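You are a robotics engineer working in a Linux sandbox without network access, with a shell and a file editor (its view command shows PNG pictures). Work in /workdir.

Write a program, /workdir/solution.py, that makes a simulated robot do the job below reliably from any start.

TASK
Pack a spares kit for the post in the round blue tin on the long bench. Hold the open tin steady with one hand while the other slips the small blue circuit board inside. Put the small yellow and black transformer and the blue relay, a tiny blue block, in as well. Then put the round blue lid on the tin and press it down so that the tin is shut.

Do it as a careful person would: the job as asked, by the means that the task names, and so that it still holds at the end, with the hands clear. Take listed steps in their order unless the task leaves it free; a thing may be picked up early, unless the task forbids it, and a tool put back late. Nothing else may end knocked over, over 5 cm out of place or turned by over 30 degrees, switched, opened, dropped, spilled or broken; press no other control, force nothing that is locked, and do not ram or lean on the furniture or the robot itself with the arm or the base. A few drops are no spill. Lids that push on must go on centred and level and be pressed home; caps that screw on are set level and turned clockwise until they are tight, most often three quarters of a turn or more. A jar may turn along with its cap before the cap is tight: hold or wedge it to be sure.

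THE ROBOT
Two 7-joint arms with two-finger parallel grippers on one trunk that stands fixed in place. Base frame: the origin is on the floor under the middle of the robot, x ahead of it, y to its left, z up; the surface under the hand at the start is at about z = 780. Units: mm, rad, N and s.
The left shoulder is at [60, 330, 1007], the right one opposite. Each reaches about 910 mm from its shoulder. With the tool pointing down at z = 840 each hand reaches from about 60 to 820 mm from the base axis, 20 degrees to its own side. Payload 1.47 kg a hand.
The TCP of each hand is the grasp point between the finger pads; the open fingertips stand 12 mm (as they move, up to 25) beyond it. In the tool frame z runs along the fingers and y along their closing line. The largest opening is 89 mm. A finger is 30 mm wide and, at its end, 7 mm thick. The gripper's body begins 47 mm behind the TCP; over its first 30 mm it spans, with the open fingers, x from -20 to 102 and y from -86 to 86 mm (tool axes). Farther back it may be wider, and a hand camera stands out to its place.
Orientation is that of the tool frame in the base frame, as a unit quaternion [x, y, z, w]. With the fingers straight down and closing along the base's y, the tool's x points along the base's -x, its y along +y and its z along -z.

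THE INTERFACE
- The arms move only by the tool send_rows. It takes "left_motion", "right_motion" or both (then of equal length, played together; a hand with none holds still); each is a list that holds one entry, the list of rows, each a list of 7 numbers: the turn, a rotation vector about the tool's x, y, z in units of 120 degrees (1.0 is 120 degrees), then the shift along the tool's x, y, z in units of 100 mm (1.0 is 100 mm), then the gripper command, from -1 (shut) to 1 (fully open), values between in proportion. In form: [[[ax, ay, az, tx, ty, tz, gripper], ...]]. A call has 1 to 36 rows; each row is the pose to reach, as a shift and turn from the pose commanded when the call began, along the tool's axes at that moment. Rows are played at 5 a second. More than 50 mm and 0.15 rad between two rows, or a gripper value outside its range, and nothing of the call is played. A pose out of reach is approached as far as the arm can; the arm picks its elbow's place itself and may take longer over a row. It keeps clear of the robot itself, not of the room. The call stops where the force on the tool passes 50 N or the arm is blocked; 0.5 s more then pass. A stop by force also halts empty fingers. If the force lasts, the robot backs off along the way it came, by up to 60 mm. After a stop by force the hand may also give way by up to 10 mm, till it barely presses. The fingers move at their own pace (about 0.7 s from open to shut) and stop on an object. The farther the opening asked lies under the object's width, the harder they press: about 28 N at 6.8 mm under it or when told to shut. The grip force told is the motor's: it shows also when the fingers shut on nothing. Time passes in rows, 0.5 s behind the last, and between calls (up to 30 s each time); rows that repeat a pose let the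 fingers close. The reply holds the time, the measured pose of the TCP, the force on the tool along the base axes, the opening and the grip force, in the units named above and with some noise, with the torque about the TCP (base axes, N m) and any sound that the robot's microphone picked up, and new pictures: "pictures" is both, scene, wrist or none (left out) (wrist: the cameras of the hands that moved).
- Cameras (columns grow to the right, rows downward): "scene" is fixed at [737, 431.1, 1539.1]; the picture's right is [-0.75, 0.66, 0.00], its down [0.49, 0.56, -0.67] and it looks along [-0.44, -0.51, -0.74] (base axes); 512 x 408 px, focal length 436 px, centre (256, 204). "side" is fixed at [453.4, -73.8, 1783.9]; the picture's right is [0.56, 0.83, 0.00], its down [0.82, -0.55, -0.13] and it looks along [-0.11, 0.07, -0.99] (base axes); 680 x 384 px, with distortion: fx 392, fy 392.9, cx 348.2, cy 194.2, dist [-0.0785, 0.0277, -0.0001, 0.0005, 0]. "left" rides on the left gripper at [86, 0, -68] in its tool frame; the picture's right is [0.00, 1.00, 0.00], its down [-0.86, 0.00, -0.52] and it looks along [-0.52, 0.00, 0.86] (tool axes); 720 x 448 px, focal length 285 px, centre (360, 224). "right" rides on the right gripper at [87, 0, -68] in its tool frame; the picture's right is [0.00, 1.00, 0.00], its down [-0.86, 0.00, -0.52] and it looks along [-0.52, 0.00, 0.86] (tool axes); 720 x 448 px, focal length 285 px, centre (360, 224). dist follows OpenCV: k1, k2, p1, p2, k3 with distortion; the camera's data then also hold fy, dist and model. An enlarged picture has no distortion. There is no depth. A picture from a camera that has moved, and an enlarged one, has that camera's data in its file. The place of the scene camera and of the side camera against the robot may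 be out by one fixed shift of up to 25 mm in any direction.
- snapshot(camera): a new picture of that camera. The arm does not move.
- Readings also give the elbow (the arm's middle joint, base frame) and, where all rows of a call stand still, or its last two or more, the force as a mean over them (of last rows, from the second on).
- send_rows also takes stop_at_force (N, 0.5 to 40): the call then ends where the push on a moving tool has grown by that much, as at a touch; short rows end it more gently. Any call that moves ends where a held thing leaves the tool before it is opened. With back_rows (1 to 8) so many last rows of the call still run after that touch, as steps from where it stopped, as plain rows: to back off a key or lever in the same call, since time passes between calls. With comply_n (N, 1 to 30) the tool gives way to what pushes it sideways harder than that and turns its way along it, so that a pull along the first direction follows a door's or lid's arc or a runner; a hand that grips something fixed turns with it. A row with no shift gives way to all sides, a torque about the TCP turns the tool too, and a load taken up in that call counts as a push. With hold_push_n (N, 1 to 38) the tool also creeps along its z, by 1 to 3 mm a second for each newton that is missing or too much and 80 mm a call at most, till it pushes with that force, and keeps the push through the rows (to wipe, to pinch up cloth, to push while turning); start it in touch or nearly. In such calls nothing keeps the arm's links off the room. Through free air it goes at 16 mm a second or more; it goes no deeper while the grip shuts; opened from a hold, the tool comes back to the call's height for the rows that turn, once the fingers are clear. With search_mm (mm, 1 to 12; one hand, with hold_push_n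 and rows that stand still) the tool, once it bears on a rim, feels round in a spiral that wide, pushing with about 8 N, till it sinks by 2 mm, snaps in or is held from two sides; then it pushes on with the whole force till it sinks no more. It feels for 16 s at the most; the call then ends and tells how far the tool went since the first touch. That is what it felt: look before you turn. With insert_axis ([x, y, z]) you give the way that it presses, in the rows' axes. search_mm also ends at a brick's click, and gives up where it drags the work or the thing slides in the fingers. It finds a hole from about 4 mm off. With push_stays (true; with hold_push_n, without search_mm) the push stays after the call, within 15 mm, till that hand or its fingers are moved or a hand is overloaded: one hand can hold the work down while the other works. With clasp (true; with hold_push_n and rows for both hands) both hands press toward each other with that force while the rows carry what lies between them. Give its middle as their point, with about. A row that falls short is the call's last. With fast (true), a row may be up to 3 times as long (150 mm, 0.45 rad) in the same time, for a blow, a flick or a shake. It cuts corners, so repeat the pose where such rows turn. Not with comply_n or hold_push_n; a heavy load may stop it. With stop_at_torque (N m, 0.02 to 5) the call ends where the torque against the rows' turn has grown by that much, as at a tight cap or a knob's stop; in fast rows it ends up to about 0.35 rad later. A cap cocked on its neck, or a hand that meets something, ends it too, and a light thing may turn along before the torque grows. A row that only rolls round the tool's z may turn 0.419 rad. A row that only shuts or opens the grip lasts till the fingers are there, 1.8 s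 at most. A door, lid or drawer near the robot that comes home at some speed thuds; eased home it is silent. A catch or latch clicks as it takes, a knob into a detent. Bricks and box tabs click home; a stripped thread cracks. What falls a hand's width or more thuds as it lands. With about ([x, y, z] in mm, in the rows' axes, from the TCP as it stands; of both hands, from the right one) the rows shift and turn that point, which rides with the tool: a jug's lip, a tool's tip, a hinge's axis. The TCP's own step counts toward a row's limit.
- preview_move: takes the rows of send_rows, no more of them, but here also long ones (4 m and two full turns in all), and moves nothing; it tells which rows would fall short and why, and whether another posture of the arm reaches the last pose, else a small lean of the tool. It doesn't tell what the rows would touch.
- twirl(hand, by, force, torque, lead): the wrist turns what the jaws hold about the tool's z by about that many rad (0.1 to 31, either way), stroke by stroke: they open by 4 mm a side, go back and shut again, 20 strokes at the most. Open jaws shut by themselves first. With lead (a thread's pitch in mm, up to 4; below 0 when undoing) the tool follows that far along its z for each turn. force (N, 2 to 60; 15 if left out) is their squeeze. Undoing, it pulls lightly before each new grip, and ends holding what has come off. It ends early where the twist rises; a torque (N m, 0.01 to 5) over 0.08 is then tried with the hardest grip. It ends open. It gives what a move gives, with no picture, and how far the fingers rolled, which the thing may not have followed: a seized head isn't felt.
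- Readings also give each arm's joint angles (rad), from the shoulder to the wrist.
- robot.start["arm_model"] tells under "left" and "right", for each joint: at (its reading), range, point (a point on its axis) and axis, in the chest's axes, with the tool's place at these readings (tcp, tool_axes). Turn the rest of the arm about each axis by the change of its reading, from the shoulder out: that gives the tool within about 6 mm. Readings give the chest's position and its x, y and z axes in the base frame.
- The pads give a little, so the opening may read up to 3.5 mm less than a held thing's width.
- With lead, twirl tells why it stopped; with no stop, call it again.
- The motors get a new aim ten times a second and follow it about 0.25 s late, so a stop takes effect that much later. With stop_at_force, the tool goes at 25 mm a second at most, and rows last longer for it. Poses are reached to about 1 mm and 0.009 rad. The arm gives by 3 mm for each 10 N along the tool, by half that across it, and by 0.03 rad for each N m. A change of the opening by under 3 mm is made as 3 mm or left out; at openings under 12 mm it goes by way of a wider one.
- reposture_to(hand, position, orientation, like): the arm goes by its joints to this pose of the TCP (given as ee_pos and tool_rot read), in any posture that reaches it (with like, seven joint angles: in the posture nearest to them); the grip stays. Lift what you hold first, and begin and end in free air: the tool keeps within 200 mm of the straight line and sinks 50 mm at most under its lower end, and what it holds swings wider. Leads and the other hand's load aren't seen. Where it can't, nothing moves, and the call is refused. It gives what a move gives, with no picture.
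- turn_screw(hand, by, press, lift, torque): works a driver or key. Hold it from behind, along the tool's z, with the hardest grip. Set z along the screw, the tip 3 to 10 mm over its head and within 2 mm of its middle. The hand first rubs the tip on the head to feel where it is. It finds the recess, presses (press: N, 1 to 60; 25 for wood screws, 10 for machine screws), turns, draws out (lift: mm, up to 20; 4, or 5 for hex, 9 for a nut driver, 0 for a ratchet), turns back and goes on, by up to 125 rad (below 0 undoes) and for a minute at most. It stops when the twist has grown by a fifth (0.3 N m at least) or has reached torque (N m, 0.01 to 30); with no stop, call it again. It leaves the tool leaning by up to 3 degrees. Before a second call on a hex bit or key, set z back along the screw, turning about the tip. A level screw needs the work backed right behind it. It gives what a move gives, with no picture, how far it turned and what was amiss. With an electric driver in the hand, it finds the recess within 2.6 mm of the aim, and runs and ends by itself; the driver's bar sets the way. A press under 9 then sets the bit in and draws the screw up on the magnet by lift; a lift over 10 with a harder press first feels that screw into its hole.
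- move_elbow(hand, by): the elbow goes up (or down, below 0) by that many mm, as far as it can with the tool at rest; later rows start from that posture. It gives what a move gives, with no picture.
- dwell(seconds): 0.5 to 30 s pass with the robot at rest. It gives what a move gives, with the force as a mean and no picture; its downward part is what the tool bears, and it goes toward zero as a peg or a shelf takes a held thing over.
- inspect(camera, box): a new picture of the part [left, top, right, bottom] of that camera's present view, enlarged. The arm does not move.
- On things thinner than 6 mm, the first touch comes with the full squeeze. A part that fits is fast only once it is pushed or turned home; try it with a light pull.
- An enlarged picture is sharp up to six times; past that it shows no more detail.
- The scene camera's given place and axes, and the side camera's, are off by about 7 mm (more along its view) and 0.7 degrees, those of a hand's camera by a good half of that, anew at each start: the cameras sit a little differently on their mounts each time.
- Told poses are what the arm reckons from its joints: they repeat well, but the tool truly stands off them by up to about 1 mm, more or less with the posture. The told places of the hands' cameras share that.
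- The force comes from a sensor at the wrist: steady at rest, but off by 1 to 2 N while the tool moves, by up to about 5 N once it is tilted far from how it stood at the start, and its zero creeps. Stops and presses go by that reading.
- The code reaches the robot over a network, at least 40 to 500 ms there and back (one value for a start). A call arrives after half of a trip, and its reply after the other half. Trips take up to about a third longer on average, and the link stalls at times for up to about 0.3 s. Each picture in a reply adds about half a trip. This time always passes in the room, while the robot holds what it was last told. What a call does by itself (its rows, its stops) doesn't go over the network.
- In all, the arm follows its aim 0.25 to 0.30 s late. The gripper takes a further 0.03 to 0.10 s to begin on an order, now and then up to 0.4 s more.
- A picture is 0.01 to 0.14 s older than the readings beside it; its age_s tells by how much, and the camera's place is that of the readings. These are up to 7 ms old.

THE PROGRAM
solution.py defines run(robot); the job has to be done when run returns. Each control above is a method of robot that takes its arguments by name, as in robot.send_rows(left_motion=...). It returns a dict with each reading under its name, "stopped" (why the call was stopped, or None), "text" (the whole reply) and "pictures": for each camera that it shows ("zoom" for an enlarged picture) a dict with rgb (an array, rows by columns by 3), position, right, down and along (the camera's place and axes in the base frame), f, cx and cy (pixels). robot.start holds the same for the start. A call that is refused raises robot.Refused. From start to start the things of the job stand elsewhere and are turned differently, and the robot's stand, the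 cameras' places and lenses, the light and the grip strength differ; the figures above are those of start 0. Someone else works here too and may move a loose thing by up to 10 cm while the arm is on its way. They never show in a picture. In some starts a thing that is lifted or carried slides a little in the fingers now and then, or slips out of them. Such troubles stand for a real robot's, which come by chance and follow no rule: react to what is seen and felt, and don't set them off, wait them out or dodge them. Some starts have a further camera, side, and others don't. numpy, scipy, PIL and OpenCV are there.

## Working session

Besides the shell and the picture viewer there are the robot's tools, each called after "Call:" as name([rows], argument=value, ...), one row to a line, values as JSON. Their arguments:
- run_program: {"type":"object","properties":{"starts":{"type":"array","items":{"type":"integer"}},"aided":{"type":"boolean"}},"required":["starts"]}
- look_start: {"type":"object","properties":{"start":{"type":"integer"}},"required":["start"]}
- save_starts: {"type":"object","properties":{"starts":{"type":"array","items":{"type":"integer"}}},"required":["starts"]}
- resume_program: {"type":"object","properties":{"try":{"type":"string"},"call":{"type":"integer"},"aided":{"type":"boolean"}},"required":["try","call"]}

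Start 0 reads:
clock: 0.0
left_ee_pos: [382.3, 85.1, 1132.0]
left_tool_rot: [0.0, 1.0, 0.0, 0.0]
left_force: [0.0, 0.0, 0.0]
left_torque: [0.0, 0.0, 0.0]
left_finger_gap: 88.8
left_grip_force: 0.0
left_joint angles: [0.775, -0.227, -0.105, 1.805, -0.024, 1.562, -2.47]
left_elbow: [53.1, 345.0, 1304.1]
right_ee_pos: [348.1, -179.1, 1106.5]
right_tool_rot: [0.0, 1.0, 0.0, 0.0]
right_force: [0.0, 0.0, 0.0]
right_torque: [0.0, 0.0, 0.0]
right_finger_gap: 88.8
right_grip_force: 0.0
right_joint angles: [1.183, -0.599, -0.482, 2.105, -0.264, 1.58, -2.368]
right_elbow: [34.9, -456.0, 1275.1]
chest position: [-0.1, 0.1, 1007.0]
chest axes: [[1.0, -0.0004, 0.0], [0.0004, 1.0, 0.0], [0.0, 0.0, 1.0]]
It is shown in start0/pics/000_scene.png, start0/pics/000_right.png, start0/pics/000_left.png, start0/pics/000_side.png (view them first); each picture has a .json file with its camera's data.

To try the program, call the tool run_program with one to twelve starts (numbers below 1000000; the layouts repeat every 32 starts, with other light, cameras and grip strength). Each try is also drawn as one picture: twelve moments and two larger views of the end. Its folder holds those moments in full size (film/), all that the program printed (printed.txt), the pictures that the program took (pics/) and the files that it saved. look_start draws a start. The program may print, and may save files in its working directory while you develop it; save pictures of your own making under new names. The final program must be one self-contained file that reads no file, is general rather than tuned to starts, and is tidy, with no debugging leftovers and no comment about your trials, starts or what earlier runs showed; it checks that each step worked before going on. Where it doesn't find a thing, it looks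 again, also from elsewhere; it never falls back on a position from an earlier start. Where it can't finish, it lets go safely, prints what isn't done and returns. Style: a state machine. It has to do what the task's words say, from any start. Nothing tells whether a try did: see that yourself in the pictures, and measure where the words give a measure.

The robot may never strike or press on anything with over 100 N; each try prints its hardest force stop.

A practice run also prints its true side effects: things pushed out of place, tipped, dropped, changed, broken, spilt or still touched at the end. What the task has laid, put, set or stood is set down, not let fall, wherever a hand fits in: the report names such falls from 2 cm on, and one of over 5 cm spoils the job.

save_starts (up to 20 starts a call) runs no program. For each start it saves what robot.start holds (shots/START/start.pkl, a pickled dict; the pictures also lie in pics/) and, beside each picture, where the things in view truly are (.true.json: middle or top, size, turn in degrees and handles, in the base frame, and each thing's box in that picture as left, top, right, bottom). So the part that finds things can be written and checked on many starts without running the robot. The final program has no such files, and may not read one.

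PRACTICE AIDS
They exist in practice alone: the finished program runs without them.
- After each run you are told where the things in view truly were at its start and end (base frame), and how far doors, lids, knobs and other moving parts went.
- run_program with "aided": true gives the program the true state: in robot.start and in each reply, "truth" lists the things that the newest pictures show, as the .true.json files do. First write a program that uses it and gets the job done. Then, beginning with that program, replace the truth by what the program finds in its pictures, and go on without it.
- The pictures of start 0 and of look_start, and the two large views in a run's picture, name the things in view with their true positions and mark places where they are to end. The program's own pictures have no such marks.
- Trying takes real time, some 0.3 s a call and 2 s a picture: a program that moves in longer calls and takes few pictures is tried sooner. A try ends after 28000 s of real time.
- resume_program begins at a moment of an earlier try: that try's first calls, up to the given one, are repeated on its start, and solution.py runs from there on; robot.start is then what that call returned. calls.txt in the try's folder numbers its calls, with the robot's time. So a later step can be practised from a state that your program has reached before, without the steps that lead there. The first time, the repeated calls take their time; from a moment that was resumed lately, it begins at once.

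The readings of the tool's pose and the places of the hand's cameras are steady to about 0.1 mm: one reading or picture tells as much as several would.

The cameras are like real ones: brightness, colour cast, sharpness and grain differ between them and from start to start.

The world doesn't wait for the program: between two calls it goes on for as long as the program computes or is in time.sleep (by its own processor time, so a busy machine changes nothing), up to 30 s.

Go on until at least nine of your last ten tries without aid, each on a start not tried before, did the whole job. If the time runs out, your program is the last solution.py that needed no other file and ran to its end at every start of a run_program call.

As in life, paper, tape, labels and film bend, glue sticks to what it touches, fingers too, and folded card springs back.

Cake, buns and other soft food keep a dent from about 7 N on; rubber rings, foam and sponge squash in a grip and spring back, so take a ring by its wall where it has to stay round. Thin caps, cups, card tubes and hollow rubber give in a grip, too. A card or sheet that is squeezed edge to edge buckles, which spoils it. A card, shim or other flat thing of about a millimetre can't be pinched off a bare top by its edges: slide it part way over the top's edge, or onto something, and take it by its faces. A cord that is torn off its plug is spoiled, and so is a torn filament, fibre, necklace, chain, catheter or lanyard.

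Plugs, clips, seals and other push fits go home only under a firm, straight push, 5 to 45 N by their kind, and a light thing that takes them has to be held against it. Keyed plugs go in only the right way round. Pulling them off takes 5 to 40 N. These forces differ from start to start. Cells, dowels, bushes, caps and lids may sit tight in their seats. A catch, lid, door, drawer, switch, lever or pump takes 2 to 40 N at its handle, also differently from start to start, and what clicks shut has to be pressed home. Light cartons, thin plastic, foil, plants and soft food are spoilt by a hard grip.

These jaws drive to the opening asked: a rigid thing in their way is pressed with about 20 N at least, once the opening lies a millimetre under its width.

```bash
cd /workdir; ls -laR . | head -50; for f in start0/pics/*.json; do echo $f; cat $f; echo; done; nproc; free -g; python3 -c "import numpy, scipy, cv2, PIL; print(numpy.__version__, scipy.__version__, cv2.__version__, PIL.__version__)"; python3 --version; pip list 2>/dev/null
```

```text
.:
total 16
drwxr-xr-x  4 agent agent 4096 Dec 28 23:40 .
drwxr-xr-x 22 root  root  4096 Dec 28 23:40 ..
drwxr-xr-x  2 agent agent 4096 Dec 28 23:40 pics
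drwxr-xr-x  3 agent agent 4096 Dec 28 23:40 start0

./pics:
total 8
drwxr-xr-x 2 agent agent 4096 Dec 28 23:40 .
drwxr-xr-x 4 agent agent 4096 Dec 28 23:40 ..

./start0:
total 12
drwxr-xr-x 3 agent agent 4096 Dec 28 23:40 .
drwxr-xr-x 4 agent agent 4096 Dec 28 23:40 ..
drwxr-xr-x 2 agent agent 4096 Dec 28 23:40 pics

./start0/pics:
total 1416
drwxr-xr-x 2 agent agent   4096 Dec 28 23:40 .
drwxr-xr-x 3 agent agent   4096 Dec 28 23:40 ..
-rw-r--r-- 1 agent agent    192 Jan  1  1970 000_left.json
-rw-r--r-- 1 agent agent 380368 Jan  1  1970 000_left.png
-rw-r--r-- 1 agent agent    194 Jan  1  1970 000_right.json
-rw-r--r-- 1 agent agent 380365 Jan  1  1970 000_right.png
-rw-r--r-- 1 agent agent    194 Jan  1  1970 000_scene.json
-rw-r--r-- 1 agent agent 311058 Jan  1  1970 000_scene.png
-rw-r--r-- 1 agent agent    273 Jan  1  1970 000_side.json
-rw-r--r-- 1 agent agent 351484 Jan  1  1970 000_side.png
start0/pics/000_left.json
{"position": [296.4, 83.9, 1199.9], "right": [0.0005, 1.0, 0.0009], "down": [0.8558, -0.0009, 0.5173], "along": [0.5173, 0.0006, -0.8558], "f": 285.0, "cx": 360.0, "cy": 224.0, "age_s": 0.041}
start0/pics/000_right.json
{"position": [262.3, -178.9, 1174.9], "right": [0.0007, 1.0, 0.0011], "down": [0.8557, -0.0011, 0.5176], "along": [0.5176, 0.0006, -0.8557], "f": 285.0, "cx": 360.0, "cy": 224.0, "age_s": 0.043}
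start0/pics/000_scene.json
{"position": [737.0, 431.1, 1539.1], "right": [-0.7536, 0.6573, 0.0], "down": [0.4851, 0.5562, -0.6748], "along": [-0.4436, -0.5085, -0.738], "f": 435.7, "cx": 256.0, "cy": 204.0, "age_s": 0.03}
start0/pics/000_side.json
{"position": [453.4, -73.8, 1783.9], "right": [0.5568, 0.8307, 0.0], "down": [0.8232, -0.5518, -0.1338], "along": [-0.1112, 0.0745, -0.991], "f": 392.0, "cx": 348.2, "cy": 194.2, "fy": 392.9, "dist": [-0.0785, 0.0277, -0.0001, 0.0005, 0], "model": "radial", "age_s": 0.039}
2
               total        used        free      shared  buff/cache   available
Mem:               3           0           3           0           0           3
Swap:              0           0           0
2.3.5 1.16.1 4.12.0 12.3.0
Python 3.13.15
```

View /workdir/start0/pics/000_scene.png

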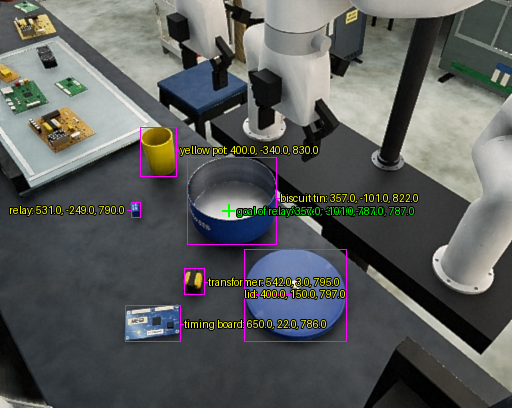

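View /workdir/start0/pics/000_right.png

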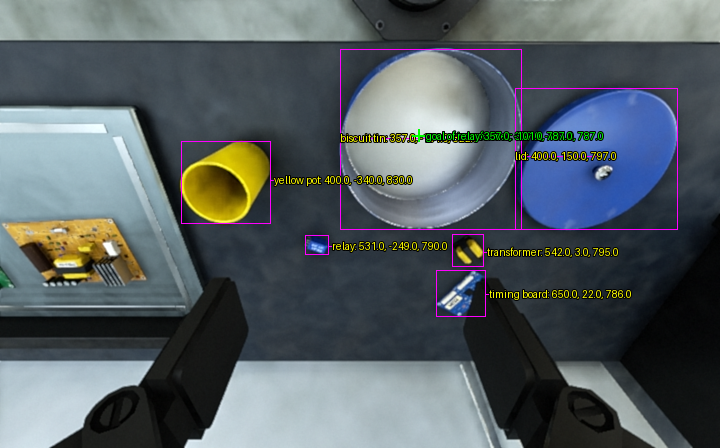

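View /workdir/start0/pics/000_left.png

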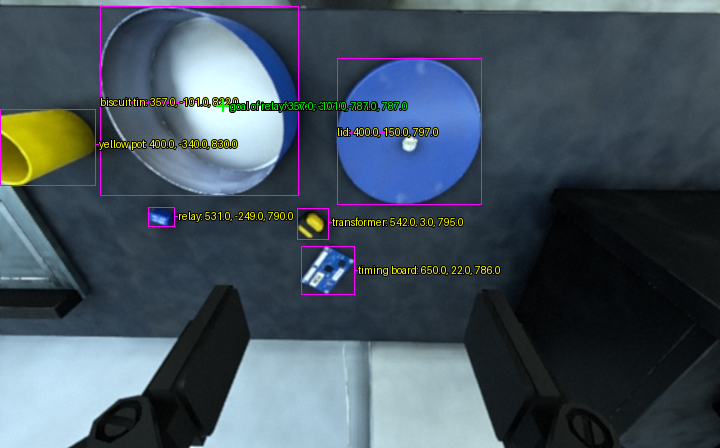

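View /workdir/start0/pics/000_side.png

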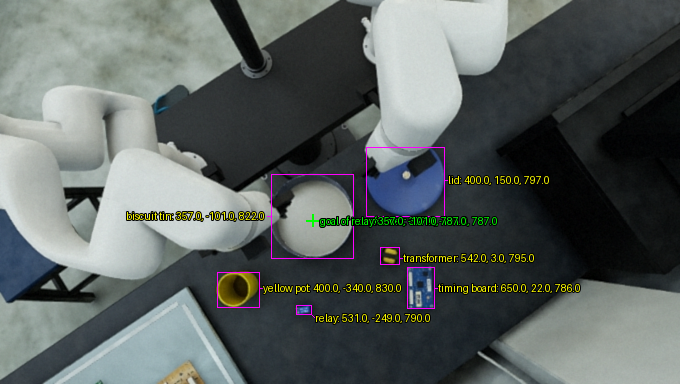

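Call:
save_starts(starts=[0,1,2,3,4,5,6,7,8,9,10,11,12,13,14,15,16,17,18,19])

```text
shots/0: start.pkl, pics/000_scene.true.json, pics/000_right.true.json, pics/000_left.true.json, pics/000_side.true.json
shots/1: start.pkl, pics/000_scene.true.json, pics/000_right.true.json, pics/000_left.true.json, pics/000_side.true.json
shots/2: start.pkl, pics/000_scene.true.json, pics/000_right.true.json, pics/000_left.true.json, pics/000_side.true.json
shots/3: start.pkl, pics/000_scene.true.json, pics/000_right.true.json, pics/000_left.true.json, pics/000_side.true.json
shots/4: start.pkl, pics/000_scene.true.json, pics/000_right.true.json, pics/000_left.true.json, pics/000_side.true.json
shots/5: start.pkl, pics/000_scene.true.json, pics/000_right.true.json, pics/000_left.true.json, pics/000_side.true.json
shots/6: start.pkl, pics/000_scene.true.json, pics/000_right.true.json, pics/000_left.true.json, pics/000_side.true.json
shots/7: start.pkl, pics/000_scene.true.json, pics/000_right.true.json, pics/000_left.true.json, pics/000_side.true.json
shots/8: start.pkl, pics/000_scene.true.json, pics/000_right.true.json, pics/000_left.true.json, pics/000_side.true.json
shots/9: start.pkl, pics/000_scene.true.json, pics/000_right.true.json, pics/000_left.true.json, pics/000_side.true.json
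shots/10: start.pkl, pics/000_scene.true.json, pics/000_right.true.json, pics/000_left.true.json, pics/000_side.true.json
shots/11: start.pkl, pics/000_scene.true.json, pics/000_right.true.json, pics/000_left.true.json, pics/000_side.true.json
shots/12: start.pkl, pics/000_scene.true.json, pics/000_right.true.json, pics/000_left.true.json, pics/000_side.true.json
shots/13: start.pkl, pics/000_scene.true.json, pics/000_right.true.json, pics/000_left.true.json, pics/000_side.true.json
shots/14: start.pkl, pics/000_scene.true.json, pics/000_right.true.json, pics/000_left.true.json, pics/000_side.true.json
shots/15: start.pkl, pics/000_scene.true.json, pics/000_right.true.json, pics/000_left.true.json, pics/000_side.true.json
shots/16: start.pkl, pics/000_scene.true.json, pics/000_right.true.json, pics/000_left.true.json, pics/000_side.true.json
shots/17: start.pkl, pics/000_scene.true.json, pics/000_right.true.json, pics/000_left.true.json, pics/000_side.true.json
shots/18: start.pkl, pics/000_scene.true.json, pics/000_right.true.json, pics/000_left.true.json, pics/000_side.true.json
shots/19: start.pkl, pics/000_scene.true.json, pics/000_right.true.json, pics/000_left.true.json, pics/000_side.true.json
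```

```bash
cd /workdir; ls -R shots/0; for f in shots/0/pics/*.true.json; do echo $f; cat $f; echo; done; python3 -c "
import pickle
d=pickle.load(open('shots/0/start.pkl','rb'))
for k,v in d.items():
    if k=='pictures':
        for c,p in v.items(): print(c,{a:(b if a!='rgb' else b.shape) for a,b in p.items()})
    else: print(k,repr(v))
"
```

```text
shots/0:
pics
start.pkl

shots/0/pics:
000_left.json
000_left.png
000_left.true.json
000_right.json
000_right.png
000_right.true.json
000_scene.json
000_scene.png
000_scene.true.json
000_side.json
000_side.png
000_side.true.json
shots/0/pics/000_left.true.json
{"time_s": 0.0, "things": [{"name": "timing board", "centre": [650.0, 22.0, 786.0], "size": [100.0, 60.0, 12.0], "yaw": 148.0, "tilt": 0, "foot_top_z": [780.0, 792.0], "box": [301, 246, 354, 294]}, {"name": "biscuit tin", "centre": [357.0, -101.0, 822.0], "size": [196.0, 196.0, 85.0], "yaw": 85.0, "tilt": 0, "foot_top_z": [780.0, 865.0], "box": [100, 6, 298, 195]}, {"name": "transformer", "centre": [542.0, 3.0, 795.0], "size": [42.0, 34.0, 30.0], "yaw": -137.0, "tilt": 0, "foot_top_z": [780.0, 810.0], "box": [297, 208, 328, 239]}, {"name": "relay", "centre": [531.0, -249.0, 790.0], "size": [33.0, 16.0, 20.0], "yaw": -113.0, "tilt": 0, "foot_top_z": [780.0, 800.0], "box": [148, 207, 174, 226]}, {"name": "yellow pot", "centre": [400.0, -340.0, 830.0], "size": [76.0, 74.0, 100.0], "yaw": 180.0, "tilt": 0, "foot_top_z": [780.0, 880.0], "box": [0, 109, 95, 185]}, {"name": "lid", "centre": [400.0, 150.0, 797.0], "size": [202.0, 202.0, 34.0], "yaw": 180.0, "tilt": 0, "foot_top_z": [780.0, 814.0], "handles": [[400.0, 150.0, 809.0]], "box": [337, 58, 481, 204]}]}
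shots/0/pics/000_right.true.json
{"time_s": 0.0, "things": [{"name": "timing board", "centre": [650.0, 22.0, 786.0], "size": [100.0, 60.0, 12.0], "yaw": 148.0, "tilt": 0, "foot_top_z": [780.0, 792.0], "box": [436, 270, 485, 316]}, {"name": "biscuit tin", "centre": [357.0, -101.0, 822.0], "size": [196.0, 196.0, 85.0], "yaw": 85.0, "tilt": 0, "foot_top_z": [780.0, 865.0], "box": [340, 49, 521, 229]}, {"name": "transformer", "centre": [542.0, 3.0, 795.0], "size": [42.0, 34.0, 30.0], "yaw": -137.0, "tilt": 0, "foot_top_z": [780.0, 810.0], "box": [452, 234, 483, 266]}, {"name": "relay", "centre": [531.0, -249.0, 790.0], "size": [33.0, 16.0, 20.0], "yaw": -113.0, "tilt": 0, "foot_top_z": [780.0, 800.0], "box": [305, 235, 328, 254]}, {"name": "yellow pot", "centre": [400.0, -340.0, 830.0], "size": [76.0, 74.0, 100.0], "yaw": 180.0, "tilt": 0, "foot_top_z": [780.0, 880.0], "box": [181, 141, 270, 223]}, {"name": "lid", "centre": [400.0, 150.0, 797.0], "size": [202.0, 202.0, 34.0], "yaw": 180.0, "tilt": 0, "foot_top_z": [780.0, 814.0], "handles": [[400.0, 150.0, 809.0]], "box": [515, 88, 677, 229]}]}
shots/0/pics/000_scene.true.json
{"time_s": 0.0, "things": [{"name": "timing board", "centre": [650.0, 22.0, 786.0], "size": [100.0, 60.0, 12.0], "yaw": 148.0, "tilt": 0, "foot_top_z": [780.0, 792.0], "box": [125, 305, 180, 341]}, {"name": "biscuit tin", "centre": [357.0, -101.0, 822.0], "size": [196.0, 196.0, 85.0], "yaw": 85.0, "tilt": 0, "foot_top_z": [780.0, 865.0], "box": [187, 157, 276, 244]}, {"name": "transformer", "centre": [542.0, 3.0, 795.0], "size": [42.0, 34.0, 30.0], "yaw": -137.0, "tilt": 0, "foot_top_z": [780.0, 810.0], "box": [184, 268, 204, 294]}, {"name": "relay", "centre": [531.0, -249.0, 790.0], "size": [33.0, 16.0, 20.0], "yaw": -113.0, "tilt": 0, "foot_top_z": [780.0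, 800.0], "box": [131, 202, 140, 217]}, {"name": "yellow pot", "centre": [400.0, -340.0, 830.0], "size": [76.0, 74.0, 100.0], "yaw": 180.0, "tilt": 0, "foot_top_z": [780.0, 880.0], "box": [140, 127, 176, 176]}, {"name": "lid", "centre": [400.0, 150.0, 797.0], "size": [202.0, 202.0, 34.0], "yaw": 180.0, "tilt": 0, "foot_top_z": [780.0, 814.0], "handles": [[400.0, 150.0, 809.0]], "box": [244, 249, 346, 341]}]}
shots/0/pics/000_side.true.json
{"time_s": 0.0, "things": [{"name": "timing board", "centre": [650.0, 22.0, 786.0], "size": [100.0, 60.0, 12.0], "yaw": 148.0, "tilt": 0, "foot_top_z": [780.0, 792.0], "box": [407, 267, 434, 308]}, {"name": "biscuit tin", "centre": [357.0, -101.0, 822.0], "size": [196.0, 196.0, 85.0], "yaw": 85.0, "tilt": 0, "foot_top_z": [780.0, 865.0], "box": [271, 174, 353, 258]}, {"name": "transformer", "centre": [542.0, 3.0, 795.0], "size": [42.0, 34.0, 30.0], "yaw": -137.0, "tilt": 0, "foot_top_z": [780.0, 810.0], "box": [380, 247, 399, 264]}, {"name": "relay", "centre": [531.0, -249.0, 790.0], "size": [33.0, 16.0, 20.0], "yaw": -113.0, "tilt": 0, "foot_top_z": [780.0, 800.0], "box": [296, 305, 311, 314]}, {"name": "yellow pot", "centre": [400.0, -340.0, 830.0], "size": [76.0, 74.0, 100.0], "yaw": 180.0, "tilt": 0, "foot_top_z": [780.0, 880.0], "box": [217, 272, 259, 307]}, {"name": "lid", "centre": [400.0, 150.0, 797.0], "size": [202.0, 202.0, 34.0], "yaw": 180.0, "tilt": 0, "foot_top_z": [780.0, 814.0], "handles": [[400.0, 150.0, 809.0]], "box": [366, 147, 444, 216]}]}
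stopped None
text 'clock: 0.0\nleft_ee_pos: [382.3, 85.1, 1132.0]\nleft_tool_rot: [0.0, 1.0, 0.0, 0.0]\nleft_force: [0.0, 0.0, 0.0]\nleft_torque: [0.0, 0.0, 0.0]\nleft_finger_gap: 88.8\nleft_grip_force: 0.0\nleft_joint angles: [0.775, -0.227, -0.105, 1.805, -0.024, 1.562, -2.47]\nleft_elbow: [53.1, 345.0, 1304.1]\nright_ee_pos: [348.1, -179.1, 1106.5]\nright_tool_rot: [0.0, 1.0, 0.0, 0.0]\nright_force: [0.0, 0.0, 0.0]\nright_torque: [0.0, 0.0, 0.0]\nright_finger_gap: 88.8\nright_grip_force: 0.0\nright_joint angles: [1.183, -0.599, -0.482, 2.105, -0.264, 1.58, -2.368]\nright_elbow: [34.9, -456.0, 1275.1]\nchest position: [-0.1, 0.1, 1007.0]\nchest axes: [[1.0, -0.0004, 0.0], [0.0004, 1.0, 0.0], [0.0, 0.0, 1.0]]'
clock 0.0
left_ee_pos [382.3, 85.1, 1132.0]
left_tool_rot [0.0, 1.0, 0.0, 0.0]
left_force [0.0, 0.0, 0.0]
left_torque [0.0, 0.0, 0.0]
left_finger_gap 88.8
left_grip_force 0.0
left_joint angles [0.775, -0.227, -0.105, 1.805, -0.024, 1.562, -2.47]
left_elbow [53.1, 345.0, 1304.1]
right_ee_pos [348.1, -179.1, 1106.5]
right_tool_rot [0.0, 1.0, 0.0, 0.0]
right_force [0.0, 0.0, 0.0]
right_torque [0.0, 0.0, 0.0]
right_finger_gap 88.8
right_grip_force 0.0
right_joint angles [1.183, -0.599, -0.482, 2.105, -0.264, 1.58, -2.368]
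right_elbow [34.9, -456.0, 1275.1]
chest position [-0.1, 0.1, 1007.0]
chest axes [[1.0, -0.0004, 0.0], [0.0004, 1.0, 0.0], [0.0, 0.0, 1.0]]
scene {'position': array([ 737. ,  431.1, 1539.1]), 'right': array([-0.7536,  0.6573,  0.    ]), 'down': array([ 0.4851,  0.5562, -0.6748]), 'along': array([-0.4436, -0.5085, -0.738 ]), 'f': 435.7, 'cx': 256.0, 'cy': 204.0, 'age_s': 0.03, 'rgb': (408, 512, 3)}
right {'position': array([ 262.3, -178.9, 1174.9]), 'right': array([7.0e-04, 1.0e+00, 1.1e-03]), 'down': array([ 0.8557, -0.0011,  0.5176]), 'along': array([ 5.176e-01,  6.000e-04, -8.557e-01]), 'f': 285.0, 'cx': 360.0, 'cy': 224.0, 'age_s': 0.043, 'rgb': (448, 720, 3)}
left {'position': array([ 296.4,   83.9, 1199.9]), 'right': array([5.e-04, 1.e+00, 9.e-04]), 'down': array([ 0.8558, -0.0009,  0.5173]), 'along': array([ 5.173e-01,  6.000e-04, -8.558e-01]), 'f': 285.0, 'cx': 360.0, 'cy': 224.0, 'age_s': 0.041, 'rgb': (448, 720, 3)}
side {'position': array([ 453.4,  -73.8, 1783.9]), 'right': array([0.5568, 0.8307, 0.    ]), 'down': array([ 0.8232, -0.5518, -0.1338]), 'along': array([-0.1112,  0.0745, -0.991 ]), 'f': 392.0, 'cx': 348.2, 'cy': 194.2, 'fy': 392.9, 'dist': array([-0.0785,  0.0277, -0.0001,  0.0005,  0.    ]), 'model': 'radial', 'age_s': 0.039, 'rgb': (384, 680, 3)}
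arm_model {'left': {'at': [0.7744, -0.22724, -0.10542, 1.80537, -0.02391, 1.56259, -2.46999], 'range': [[-3.05433, 3.05433], [-2.02458, 2.05949], [-3.05433, 3.05433], [-0.05236, 3.15905], [-3.05433, 3.05433], [-1.65806, 3.10669], [-3.05433, 3.05433]], 'point': [[60.0, 330.0, 0.0], [60.0, 330.0, 0.0], [12.8, 376.2, 285.5], [53.0, 344.5, 297.2], [322.7, 132.4, 371.8], [322.7, 132.4, 371.8], [382.2, 85.1, 274.8]], 'axis': [[0.0, 0.0, -1.0], [0.6993, 0.7148, 0.0], [0.1611, -0.1576, -0.9743], [0.6222, 0.7825, -0.0237], [-0.7826, 0.6225, 0.0085], [0.6225, 0.7826, 0.0002], [0.0001, -0.0004, 1.0]], 'slides': [False, False, False, False, False, False, False], 'tcp': [382.2, 85.2, 125.0], 'tool_axes': [[-1.0, 0.0004, 0.0001], [0.0004, 1.0, 0.0004], [-0.0001, 0.0004, -1.0]]}, 'right': {'at': [1.18368, -0.5983, -0.48258, 2.10504, -0.26407, 1.57882, -2.36876], 'range': [[-3.05433, 3.05433], [-2.02458, 2.05949], [-3.05433, 3.05433], [-0.05236, 3.15905], [-3.05433, 3.05433], [-1.65806, 3.10669], [-3.05433, 3.05433]], 'point': [[60.0, -330.0, 0.0], [60.0, -330.0, 0.0], [-2.3, -482.8, 242.1], [34.8, -456.4, 268.3], [293.6, -232.3, 346.0], [293.6, -232.3, 346.0], [348.1, -179.2, 249.1]], 'axis': [[0.0, 0.0, 1.0], [-0.926, 0.3776, 0.0], [-0.2127, -0.5216, 0.8263], [-0.6755, 0.6895, 0.2614], [0.7159, 0.6981, 0.0086], [-0.6982, 0.7159, 0.0003], [0.0001, 0.0006, -1.0]], 'slides': [False, False, False, False, False, False, False], 'tcp': [348.1, -179.1, 99.3], 'tool_axes': [[-1.0, 0.0, -0.0001], [0.0, 1.0, 0.0006], [0.0001, 0.0006, -1.0]]}}
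```

Call:
save_starts(starts=[20,21,22,23,24,25,26,27,28,29,30,31,32,33,34,35,36,37,38,39])

```text
shots/20: start.pkl, pics/000_scene.true.json, pics/000_right.true.json, pics/000_left.true.json, pics/000_side.true.json
shots/21: start.pkl, pics/000_scene.true.json, pics/000_right.true.json, pics/000_left.true.json, pics/000_side.true.json
shots/22: start.pkl, pics/000_scene.true.json, pics/000_right.true.json, pics/000_left.true.json, pics/000_side.true.json
shots/23: start.pkl, pics/000_scene.true.json, pics/000_right.true.json, pics/000_left.true.json, pics/000_side.true.json
shots/24: start.pkl, pics/000_scene.true.json, pics/000_right.true.json, pics/000_left.true.json, pics/000_side.true.json
shots/25: start.pkl, pics/000_scene.true.json, pics/000_right.true.json, pics/000_left.true.json, pics/000_side.true.json
shots/26: start.pkl, pics/000_scene.true.json, pics/000_right.true.json, pics/000_left.true.json, pics/000_side.true.json
shots/27: start.pkl, pics/000_scene.true.json, pics/000_right.true.json, pics/000_left.true.json, pics/000_side.true.json
shots/28: start.pkl, pics/000_scene.true.json, pics/000_right.true.json, pics/000_left.true.json, pics/000_side.true.json
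shots/29: start.pkl, pics/000_scene.true.json, pics/000_right.true.json, pics/000_left.true.json, pics/000_side.true.json
shots/30: start.pkl, pics/000_scene.true.json, pics/000_right.true.json, pics/000_left.true.json, pics/000_side.true.json
shots/31: start.pkl, pics/000_scene.true.json, pics/000_right.true.json, pics/000_left.true.json, pics/000_side.true.json
shots/32: start.pkl, pics/000_scene.true.json, pics/000_right.true.json, pics/000_left.true.json, pics/000_side.true.json
shots/33: start.pkl, pics/000_scene.true.json, pics/000_right.true.json, pics/000_left.true.json, pics/000_side.true.json
shots/34: start.pkl, pics/000_scene.true.json, pics/000_right.true.json, pics/000_left.true.json, pics/000_side.true.json
shots/35: start.pkl, pics/000_scene.true.json, pics/000_right.true.json, pics/000_left.true.json, pics/000_side.true.json
shots/36: start.pkl, pics/000_scene.true.json, pics/000_right.true.json, pics/000_left.true.json, pics/000_side.true.json
shots/37: start.pkl, pics/000_scene.true.json, pics/000_right.true.json, pics/000_left.true.json, pics/000_side.true.json
shots/38: start.pkl, pics/000_scene.true.json, pics/000_right.true.json, pics/000_left.true.json, pics/000_side.true.json
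shots/39: start.pkl, pics/000_scene.true.json, pics/000_right.true.json, pics/000_left.true.json, pics/000_side.true.json
```

```bash
cd /workdir; cat > tab.py <<'E'
import pickle,json,glob,os,sys
for s in sorted(int(x) for x in os.listdir('shots')):
    d=pickle.load(open(f'shots/{s}/start.pkl','rb'))
    th={}
    for f in glob.glob(f'shots/{s}/pics/*.true.json'):
        for t in json.load(open(f))['things']: th[t['name']]=t
    print(s,'L',d['left_ee_pos'],'R',d['right_ee_pos'],d['left_tool_rot'],d['chest position'],[c for c in d if isinstance(d[c],dict) and 'rgb' in d[c]])
    print('    ',' | '.join(f"{n} {[int(x) for x in t['centre']]} {[int(x) for x in t['size']]} {t['yaw']:.0f}" for n,t in sorted(th.items())))
E
python3 tab.py
```

```text
0 L [382.3, 85.1, 1132.0] R [348.1, -179.1, 1106.5] [0.0, 1.0, 0.0, 0.0] [-0.1, 0.1, 1007.0] []
     biscuit tin [357, -101, 822] [196, 196, 85] 85 | lid [400, 150, 797] [202, 202, 34] 180 | relay [531, -249, 790] [33, 16, 20] -113 | timing board [650, 22, 786] [100, 60, 12] 148 | transformer [542, 3, 795] [42, 34, 30] -137 | yellow pot [400, -340, 830] [76, 74, 100] 180
1 L [358.7, 156.7, 1151.0] R [360.9, -151.5, 1157.9] [0.001, 1.0, 0.002, 0.0] [-0.1, 0.0, 1006.9] []
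     biscuit tin [335, -46, 822] [196, 196, 85] 106 | lid [400, 250, 797] [202, 202, 34] 180 | relay [539, -128, 790] [33, 16, 20] 33 | timing board [617, 31, 786] [100, 60, 12] 169 | transformer [640, 122, 795] [42, 34, 30] 173 | yellow pot [400, -240, 830] [76, 74, 100] 180
2 L [378.4, 100.3, 1089.5] R [391.3, -246.2, 1094.4] [0.0, 1.0, 0.0, -0.001] [-0.3, -0.0, 1006.9] []
     biscuit tin [413, -146, 822] [196, 196, 85] 5 | lid [400, 150, 797] [202, 202, 34] 180 | relay [588, -28, 790] [33, 16, 20] -41 | timing board [623, -138, 786] [100, 60, 12] 19 | transformer [644, 76, 795] [42, 34, 30] -68 | yellow pot [400, -340, 830] [76, 74, 100] 180
3 L [378.3, 101.7, 1135.3] R [403.6, -226.3, 1078.9] [0.001, 1.0, 0.0, 0.0] [0.1, 0.1, 1007.1] []
     biscuit tin [302, -85, 822] [196, 196, 85] 114 | lid [350, 200, 797] [202, 202, 34] 180 | relay [596, -188, 790] [33, 16, 20] 107 | timing board [539, -86, 786] [100, 60, 12] -28 | transformer [517, 124, 795] [42, 34, 30] 93 | yellow pot [350, -290, 830] [76, 74, 100] 180
4 L [368.6, 131.6, 1126.4] R [356.1, -163.2, 1139.6] [0.001, 1.0, 0.0, 0.0] [-0.2, -0.1, 1007.2] []
     biscuit tin [333, -97, 822] [196, 196, 85] 3 | lid [400, 150, 797] [202, 202, 34] 180 | relay [596, -163, 790] [33, 16, 20] 149 | timing board [522, -58, 786] [100, 60, 12] -56 | transformer [617, -37, 795] [42, 34, 30] 106 | yellow pot [400, -340, 830] [76, 74, 100] 180
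5 L [363.8, 144.9, 1148.2] R [341.2, -192.3, 1136.4] [0.001, 1.0, 0.0, 0.0] [0.1, -0.0, 1007.0] []
     biscuit tin [350, -111, 822] [196, 196, 85] 112 | lid [400, 200, 797] [202, 202, 34] 180 | relay [530, -196, 790] [33, 16, 20] -79 | timing board [635, 102, 786] [100, 60, 12] 168 | transformer [542, 64, 795] [42, 34, 30] 70 | yellow pot [400, -290, 830] [76, 74, 100] 180
6 L [380.1, 93.2, 1173.2] R [306.6, -244.2, 1183.0] [0.0, 1.0, 0.0, 0.0] [0.1, -0.0, 1007.0] []
     biscuit tin [339, -166, 822] [196, 196, 85] 9 | lid [400, 150, 797] [202, 202, 34] -180 | relay [481, -182, 790] [33, 16, 20] 120 | timing board [560, -98, 786] [100, 60, 12] 148 | transformer [636, 28, 795] [42, 34, 30] 73 | yellow pot [400, -340, 830] [76, 74, 100] -180
7 L [345.0, 186.1, 1160.8] R [361.5, -149.7, 1139.6] [0.0, 1.0, 0.001, 0.001] [-0.0, 0.2, 1006.9] []
     biscuit tin [403, -30, 822] [196, 196, 85] -141 | lid [450, 250, 797] [202, 202, 34] 180 | relay [648, 17, 790] [33, 16, 20] -30 | timing board [625, -47, 786] [100, 60, 12] -174 | transformer [686, 96, 795] [42, 34, 30] -2 | yellow pot [450, -240, 830] [76, 74, 100] 180
8 L [407.9, 219.4, 1095.6] R [367.8, -135.8, 1126.7] [0.0, 1.0, 0.0, 0.0] [-0.1, 0.0, 1007.1] []
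     biscuit tin [481, -78, 822] [196, 196, 85] 4 | lid [450, 250, 797] [202, 202, 34] 180 | relay [682, -137, 790] [33, 16, 20] -47 | timing board [668, 33, 786] [100, 60, 12] 120 | transformer [559, 92, 795] [42, 34, 30] -141 | yellow pot [450, -240, 830] [76, 74, 100] 180
9 L [353.4, 169.0, 1183.1] R [369.3, -130.0, 1095.5] [0.0, 1.0, 0.0, 0.0] [0.1, 0.1, 1006.9] []
     biscuit tin [353, -37, 822] [196, 196, 85] 10 | lid [400, 250, 797] [202, 202, 34] 180 | relay [578, -202, 790] [33, 16, 20] 139 | timing board [622, 91, 786] [100, 60, 12] 46 | transformer [642, -115, 795] [42, 34, 30] 53 | yellow pot [400, -240, 830] [76, 74, 100] 180
10 L [368.1, 131.6, 1174.7] R [363.0, -147.1, 1160.3] [0.0, 1.0, -0.001, 0.0] [-0.1, -0.1, 1007.0] []
     biscuit tin [420, -113, 822] [196, 196, 85] -85 | lid [400, 200, 797] [202, 202, 34] 180 | relay [554, -236, 790] [33, 16, 20] 63 | timing board [548, 128, 786] [100, 60, 12] -87 | transformer [638, 114, 795] [42, 34, 30] 134 | yellow pot [400, -290, 830] [76, 74, 100] 180
11 L [370.6, 128.0, 1170.7] R [322.0, -222.3, 1152.2] [0.0, 1.0, 0.001, 0.002] [-0.2, 0.0, 1006.9] []
     biscuit tin [377, -146, 822] [196, 196, 85] -112 | lid [400, 150, 797] [202, 202, 34] 180 | relay [574, -165, 790] [33, 16, 20] 124 | timing board [604, -41, 786] [100, 60, 12] -142 | transformer [643, 93, 795] [42, 34, 30] 90 | yellow pot [400, -340, 830] [76, 74, 100] 180
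12 L [352.8, 170.4, 1157.4] R [349.6, -176.0, 1185.4] [0.0, 1.0, 0.0, 0.0] [0.1, 0.1, 1006.9] []
     biscuit tin [344, -67, 822] [196, 196, 85] -18 | lid [400, 250, 797] [202, 202, 34] 180 | relay [514, -59, 790] [33, 16, 20] -13 | timing board [627, -70, 786] [100, 60, 12] -43 | transformer [589, 79, 795] [42, 34, 30] -54 | yellow pot [400, -240, 830] [76, 74, 100] 180
13 L [418.0, 198.8, 1079.8] R [343.9, -612.0, 1113.4] [0.0, 1.0, 0.0, 0.0] [-0.1, -0.2, 1007.0] []
     biscuit tin [355, -46, 822] [196, 196, 85] 149 | lid [400, 250, 797] [202, 202, 34] 180 | main board [560, -750, 808] [150, 100, 17] -94 | power board [540, -530, 813] [170, 120, 27] -87 | relay [556, -125, 790] [33, 16, 20] 94 | television chassis [520, -710, 815] [700, 400, 70] -90 | television speaker [420, -910, 814] [110, 42, 28] -100 | timing board [430, -710, 806] [100, 60, 12] -85 | transformer [545, 119, 795] [42, 34, 30] 26
14 L [362.9, 145.7, 1169.7] R [362.4, -148.4, 1083.7] [0.001, 1.0, 0.0, 0.0] [0.2, -0.1, 1006.9] []
     biscuit tin [359, -42, 822] [196, 196, 85] 171 | lid [350, 200, 797] [202, 202, 34] 180 | relay [460, -219, 790] [33, 16, 20] 6 | timing board [554, -100, 786] [100, 60, 12] 102 | transformer [520, 73, 795] [42, 34, 30] 109 | yellow pot [350, -290, 830] [76, 74, 100] 180
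15 L [371.2, 123.0, 1137.5] R [349.5, -175.7, 1110.8] [0.001, 1.0, 0.0, 0.0] [-0.2, -0.1, 1007.0] []
     biscuit tin [376, -112, 822] [196, 196, 85] 107 | lid [400, 150, 797] [202, 202, 34] 180 | relay [569, -266, 790] [33, 16, 20] -120 | timing board [626, -60, 786] [100, 60, 12] 167 | transformer [548, 41, 795] [42, 34, 30] -21 | yellow pot [400, -340, 830] [76, 74, 100] 180
16 L [379.8, 96.1, 1110.8] R [353.7, -168.2, 1123.7] [0.0, 1.0, 0.0, 0.0] [0.0, 0.1, 1007.0] []
     biscuit tin [305, -48, 822] [196, 196, 85] 172 | lid [350, 200, 797] [202, 202, 34] 180 | relay [454, -76, 790] [33, 16, 20] 78 | timing board [553, -192, 786] [100, 60, 12] -79 | transformer [554, 36, 795] [42, 34, 30] 104 | yellow pot [350, -290, 830] [76, 74, 100] 180
17 L [374.6, 114.0, 1081.6] R [320.1, -224.6, 1146.1] [0.0, 1.0, 0.0, 0.0] [-0.0, -0.1, 1006.9] []
     biscuit tin [354, -137, 822] [196, 196, 85] 81 | lid [400, 150, 797] [202, 202, 34] 180 | relay [622, -286, 790] [33, 16, 20] -139 | timing board [628, -125, 786] [100, 60, 12] 137 | transformer [631, 20, 795] [42, 34, 30] -19 | yellow pot [400, -340, 830] [76, 74, 100] 180
18 L [345.9, 184.2, 1130.1] R [428.7, -174.7, 1077.6] [0.0, 1.0, 0.0, 0.0] [-0.0, 0.0, 1007.0] []
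     biscuit tin [380, -30, 822] [196, 196, 85] -180 | lid [400, 250, 797] [202, 202, 34] -180 | relay [519, -114, 790] [33, 16, 20] 104 | timing board [624, 101, 786] [100, 60, 12] 69 | transformer [533, 84, 795] [42, 34, 30] 15 | yellow pot [400, -240, 830] [76, 74, 100] -180
19 L [358.0, 159.0, 1135.3] R [370.8, -125.7, 1154.4] [0.001, 1.0, 0.0, 0.0] [0.0, 0.1, 1007.0] []
     biscuit tin [475, -64, 822] [196, 196, 85] -19 | lid [450, 250, 797] [202, 202, 34] 180 | relay [649, -92, 790] [33, 16, 20] -40 | timing board [678, 11, 786] [100, 60, 12] 55 | transformer [598, 190, 795] [42, 34, 30] 86 | yellow pot [450, -240, 830] [76, 74, 100] 180
20 L [359.7, 152.0, 1168.8] R [366.4, -138.1, 1144.7] [0.003, 1.0, 0.0, -0.001] [-0.1, -0.1, 1007.0] []
     biscuit tin [361, -48, 822] [196, 196, 85] -66 | lid [400, 250, 797] [202, 202, 34] 180 | relay [644, -155, 790] [33, 16, 20] 59 | timing board [602, -42, 786] [100, 60, 12] 122 | transformer [649, 163, 795] [42, 34, 30] 75 | yellow pot [400, -240, 830] [76, 74, 100] 180
21 L [413.2, 208.5, 1077.4] R [377.0, -105.6, 1110.4] [0.0, 1.0, 0.0, -0.001] [0.1, -0.1, 1007.1] []
     biscuit tin [386, -5, 822] [196, 196, 85] -153 | lid [400, 250, 797] [202, 202, 34] 180 | relay [615, -172, 790] [33, 16, 20] 77 | timing board [604, -45, 786] [100, 60, 12] 137 | transformer [543, 165, 795] [42, 34, 30] -105 | yellow pot [400, -240, 830] [76, 74, 100] 180
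22 L [344.0, 188.0, 1163.6] R [364.9, -142.0, 1181.5] [0.0, 1.0, 0.001, 0.001] [0.0, 0.1, 1007.0] []
     biscuit tin [302, -96, 822] [196, 196, 85] 69 | lid [350, 200, 797] [202, 202, 34] 180 | relay [480, -71, 790] [33, 16, 20] 123 | timing board [592, 32, 786] [100, 60, 12] -66 | transformer [589, 142, 795] [42, 34, 30] -41 | yellow pot [350, -290, 830] [76, 74, 100] 180
23 L [356.4, 162.9, 1120.2] R [360.2, -595.1, 1075.9] [0.0, 1.0, 0.0, -0.001] [0.1, 0.1, 1007.1] []
     biscuit tin [418, -46, 822] [196, 196, 85] -101 | lid [450, 250, 797] [202, 202, 34] 180 | main board [610, -750, 808] [150, 100, 17] -94 | power board [590, -530, 813] [170, 120, 27] -87 | relay [562, 91, 790] [33, 16, 20] 60 | television chassis [570, -710, 815] [700, 400, 70] -90 | television speaker [470, -910, 814] [110, 42, 28] -100 | timing board [480, -710, 806] [100, 60, 12] -85 | transformer [619, 20, 795] [42, 34, 30] 77 | yellow pot [450, -240, 830] [76, 74, 100] 180
24 L [384.5, 75.2, 1115.6] R [388.6, -328.1, 1083.7] [0.002, 1.0, -0.001, 0.0] [-0.1, -0.1, 1007.0] []
     biscuit tin [453, -170, 822] [196, 196, 85] 179 | lid [450, 150, 797] [202, 202, 34] 180 | relay [659, -305, 790] [33, 16, 20] -168 | timing board [665, -134, 786] [100, 60, 12] -59 | transformer [481, 9, 795] [42, 34, 30] 138 | yellow pot [450, -340, 830] [76, 74, 100] 180
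25 L [375.4, 112.1, 1151.7] R [368.7, -131.3, 1118.7] [0.0, 1.0, 0.0, 0.001] [-0.0, -0.1, 1007.0] []
     biscuit tin [356, -68, 822] [196, 196, 85] 56 | lid [400, 200, 797] [202, 202, 34] 180 | relay [564, -201, 790] [33, 16, 20] 128 | timing board [600, -24, 786] [100, 60, 12] 57 | transformer [603, 143, 795] [42, 34, 30] 96 | yellow pot [400, -290, 830] [76, 74, 100] 180
26 L [380.1, 93.6, 1107.8] R [365.0, -141.5, 1165.6] [0.001, 1.0, 0.001, 0.001] [0.2, 0.1, 1007.0] []
     biscuit tin [368, -99, 822] [196, 196, 85] -174 | lid [400, 200, 797] [202, 202, 34] 180 | relay [647, -150, 790] [33, 16, 20] -73 | timing board [623, -53, 786] [100, 60, 12] -41 | transformer [649, 91, 795] [42, 34, 30] -28 | yellow pot [400, -290, 830] [76, 74, 100] 180
27 L [382.9, 82.4, 1091.7] R [402.5, -228.6, 1080.0] [0.0, 1.0, 0.0, 0.001] [-0.1, -0.1, 1007.1] []
     biscuit tin [361, -102, 822] [196, 196, 85] -179 | lid [400, 200, 797] [202, 202, 34] 180 | relay [503, -254, 790] [33, 16, 20] 158 | timing board [620, -251, 786] [100, 60, 12] -67 | transformer [595, 15, 795] [42, 34, 30] -161 | yellow pot [400, -290, 830] [76, 74, 100] 180
28 L [358.0, 159.7, 1092.6] R [348.6, -178.9, 1166.8] [0.001, 1.0, 0.002, 0.001] [0.1, 0.0, 1007.0] []
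     biscuit tin [413, -88, 822] [196, 196, 85] 135 | lid [450, 200, 797] [202, 202, 34] 180 | relay [661, 12, 790] [33, 16, 20] 43 | timing board [650, -50, 786] [100, 60, 12] 180 | transformer [683, -147, 795] [42, 34, 30] 119 | yellow pot [450, -290, 830] [76, 74, 100] 180
29 L [317.2, 41.1, 1163.8] R [375.3, -329.2, 1089.2] [0.0, 1.0, -0.001, -0.001] [-0.1, -0.0, 1007.0] []
     biscuit tin [321, -150, 822] [196, 196, 85] 84 | lid [350, 150, 797] [202, 202, 34] 180 | power board [490, -630, 813] [170, 120, 27] -87 | relay [480, -222, 790] [33, 16, 20] -105 | timing board [523, -290, 786] [100, 60, 12] 2 | transformer [579, 27, 795] [42, 34, 30] -104 | yellow pot [350, -340, 830] [76, 74, 100] 180
30 L [368.1, 133.9, 1134.7] R [422.5, -284.4, 1101.7] [0.0, 1.0, -0.001, 0.0] [-0.2, -0.0, 1007.1] []
     biscuit tin [348, -108, 822] [196, 196, 85] -87 | lid [400, 200, 797] [202, 202, 34] 180 | power board [540, -580, 813] [170, 120, 27] -87 | relay [571, -228, 790] [33, 16, 20] -143 | timing board [620, -97, 786] [100, 60, 12] -11 | transformer [554, 55, 795] [42, 34, 30] -60 | yellow pot [400, -290, 830] [76, 74, 100] 180
31 L [381.0, 90.0, 1099.1] R [354.5, -166.1, 1184.1] [0.001, 1.0, 0.0, 0.0] [-0.1, 0.1, 1007.1] []
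     biscuit tin [426, -102, 822] [196, 196, 85] 11 | lid [450, 200, 797] [202, 202, 34] 180 | relay [601, -247, 790] [33, 16, 20] 99 | timing board [598, -60, 786] [100, 60, 12] -97 | transformer [640, 124, 795] [42, 34, 30] 88 | yellow pot [450, -290, 830] [76, 74, 100] 180
32 L [363.0, 145.3, 1119.4] R [350.6, -173.7, 1122.7] [0.001, 1.0, 0.0, -0.001] [0.0, 0.1, 1007.0] []
     biscuit tin [357, -101, 822] [196, 196, 85] 85 | lid [400, 150, 797] [202, 202, 34] 180 | relay [531, -249, 790] [33, 16, 20] -113 | timing board [650, 22, 786] [100, 60, 12] 148 | transformer [542, 3, 795] [42, 34, 30] -137 | yellow pot [400, -340, 830] [76, 74, 100] 180
33 L [366.4, 136.9, 1111.2] R [370.6, -128.1, 1181.4] [0.002, 1.0, 0.0, 0.001] [0.0, 0.1, 1007.0] []
     biscuit tin [335, -46, 822] [196, 196, 85] 106 | lid [400, 250, 797] [202, 202, 34] -180 | relay [539, -128, 790] [33, 16, 20] 33 | timing board [617, 31, 786] [100, 60, 12] 169 | transformer [640, 122, 795] [42, 34, 30] 173 | yellow pot [400, -240, 830] [76, 74, 100] -180
34 L [384.4, 77.2, 1171.6] R [418.6, -197.0, 1084.9] [0.0, 1.0, 0.0, 0.001] [-0.1, -0.1, 1007.1] []
     biscuit tin [413, -146, 822] [196, 196, 85] 5 | lid [400, 150, 797] [202, 202, 34] -180 | relay [588, -28, 790] [33, 16, 20] -41 | timing board [623, -138, 786] [100, 60, 12] 19 | transformer [644, 76, 795] [42, 34, 30] -68 | yellow pot [400, -340, 830] [76, 74, 100] -180
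35 L [361.8, 149.3, 1157.6] R [362.0, -148.0, 1110.9] [0.0, 1.0, 0.0, -0.001] [0.1, -0.1, 1006.9] []
     biscuit tin [302, -85, 822] [196, 196, 85] 114 | lid [350, 200, 797] [202, 202, 34] 180 | relay [596, -188, 790] [33, 16, 20] 107 | timing board [539, -86, 786] [100, 60, 12] -28 | transformer [517, 124, 795] [42, 34, 30] 93 | yellow pot [350, -290, 830] [76, 74, 100] 180
36 L [374.8, 112.6, 1159.0] R [330.4, -209.9, 1166.2] [0.001, 1.0, 0.0, 0.0] [-0.1, -0.1, 1007.0] []
     biscuit tin [333, -97, 822] [196, 196, 85] 3 | lid [400, 150, 797] [202, 202, 34] 180 | relay [596, -163, 790] [33, 16, 20] 149 | timing board [522, -58, 786] [100, 60, 12] -56 | transformer [617, -37, 795] [42, 34, 30] 106 | yellow pot [400, -340, 830] [76, 74, 100] 180
37 L [358.4, 158.8, 1143.2] R [367.3, -136.1, 1130.6] [0.0, 1.0, 0.001, 0.0] [0.0, 0.0, 1006.9] []
     biscuit tin [350, -111, 822] [196, 196, 85] 112 | lid [400, 200, 797] [202, 202, 34] 180 | relay [530, -196, 790] [33, 16, 20] -79 | timing board [635, 102, 786] [100, 60, 12] 168 | transformer [542, 64, 795] [42, 34, 30] 70 | yellow pot [400, -290, 830] [76, 74, 100] 180
38 L [386.1, 65.7, 1128.2] R [325.4, -217.9, 1160.0] [0.0, 1.0, 0.0, 0.0] [-0.1, 0.0, 1007.1] []
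     biscuit tin [339, -166, 822] [196, 196, 85] 9 | lid [400, 150, 797] [202, 202, 34] 180 | relay [481, -182, 790] [33, 16, 20] 120 | timing board [560, -98, 786] [100, 60, 12] 148 | transformer [636, 28, 795] [42, 34, 30] 73 | yellow pot [400, -340, 830] [76, 74, 100] 180
39 L [345.5, 184.3, 1134.0] R [367.3, -136.0, 1094.5] [0.001, 1.0, 0.0, 0.0] [-0.0, 0.1, 1007.0] []
     biscuit tin [403, -30, 822] [196, 196, 85] -141 | lid [450, 250, 797] [202, 202, 34] 180 | relay [648, 17, 790] [33, 16, 20] -30 | timing board [625, -47, 786] [100, 60, 12] -174 | transformer [686, 96, 795] [42, 34, 30] -2 | yellow pot [450, -240, 830] [76, 74, 100] 180
```

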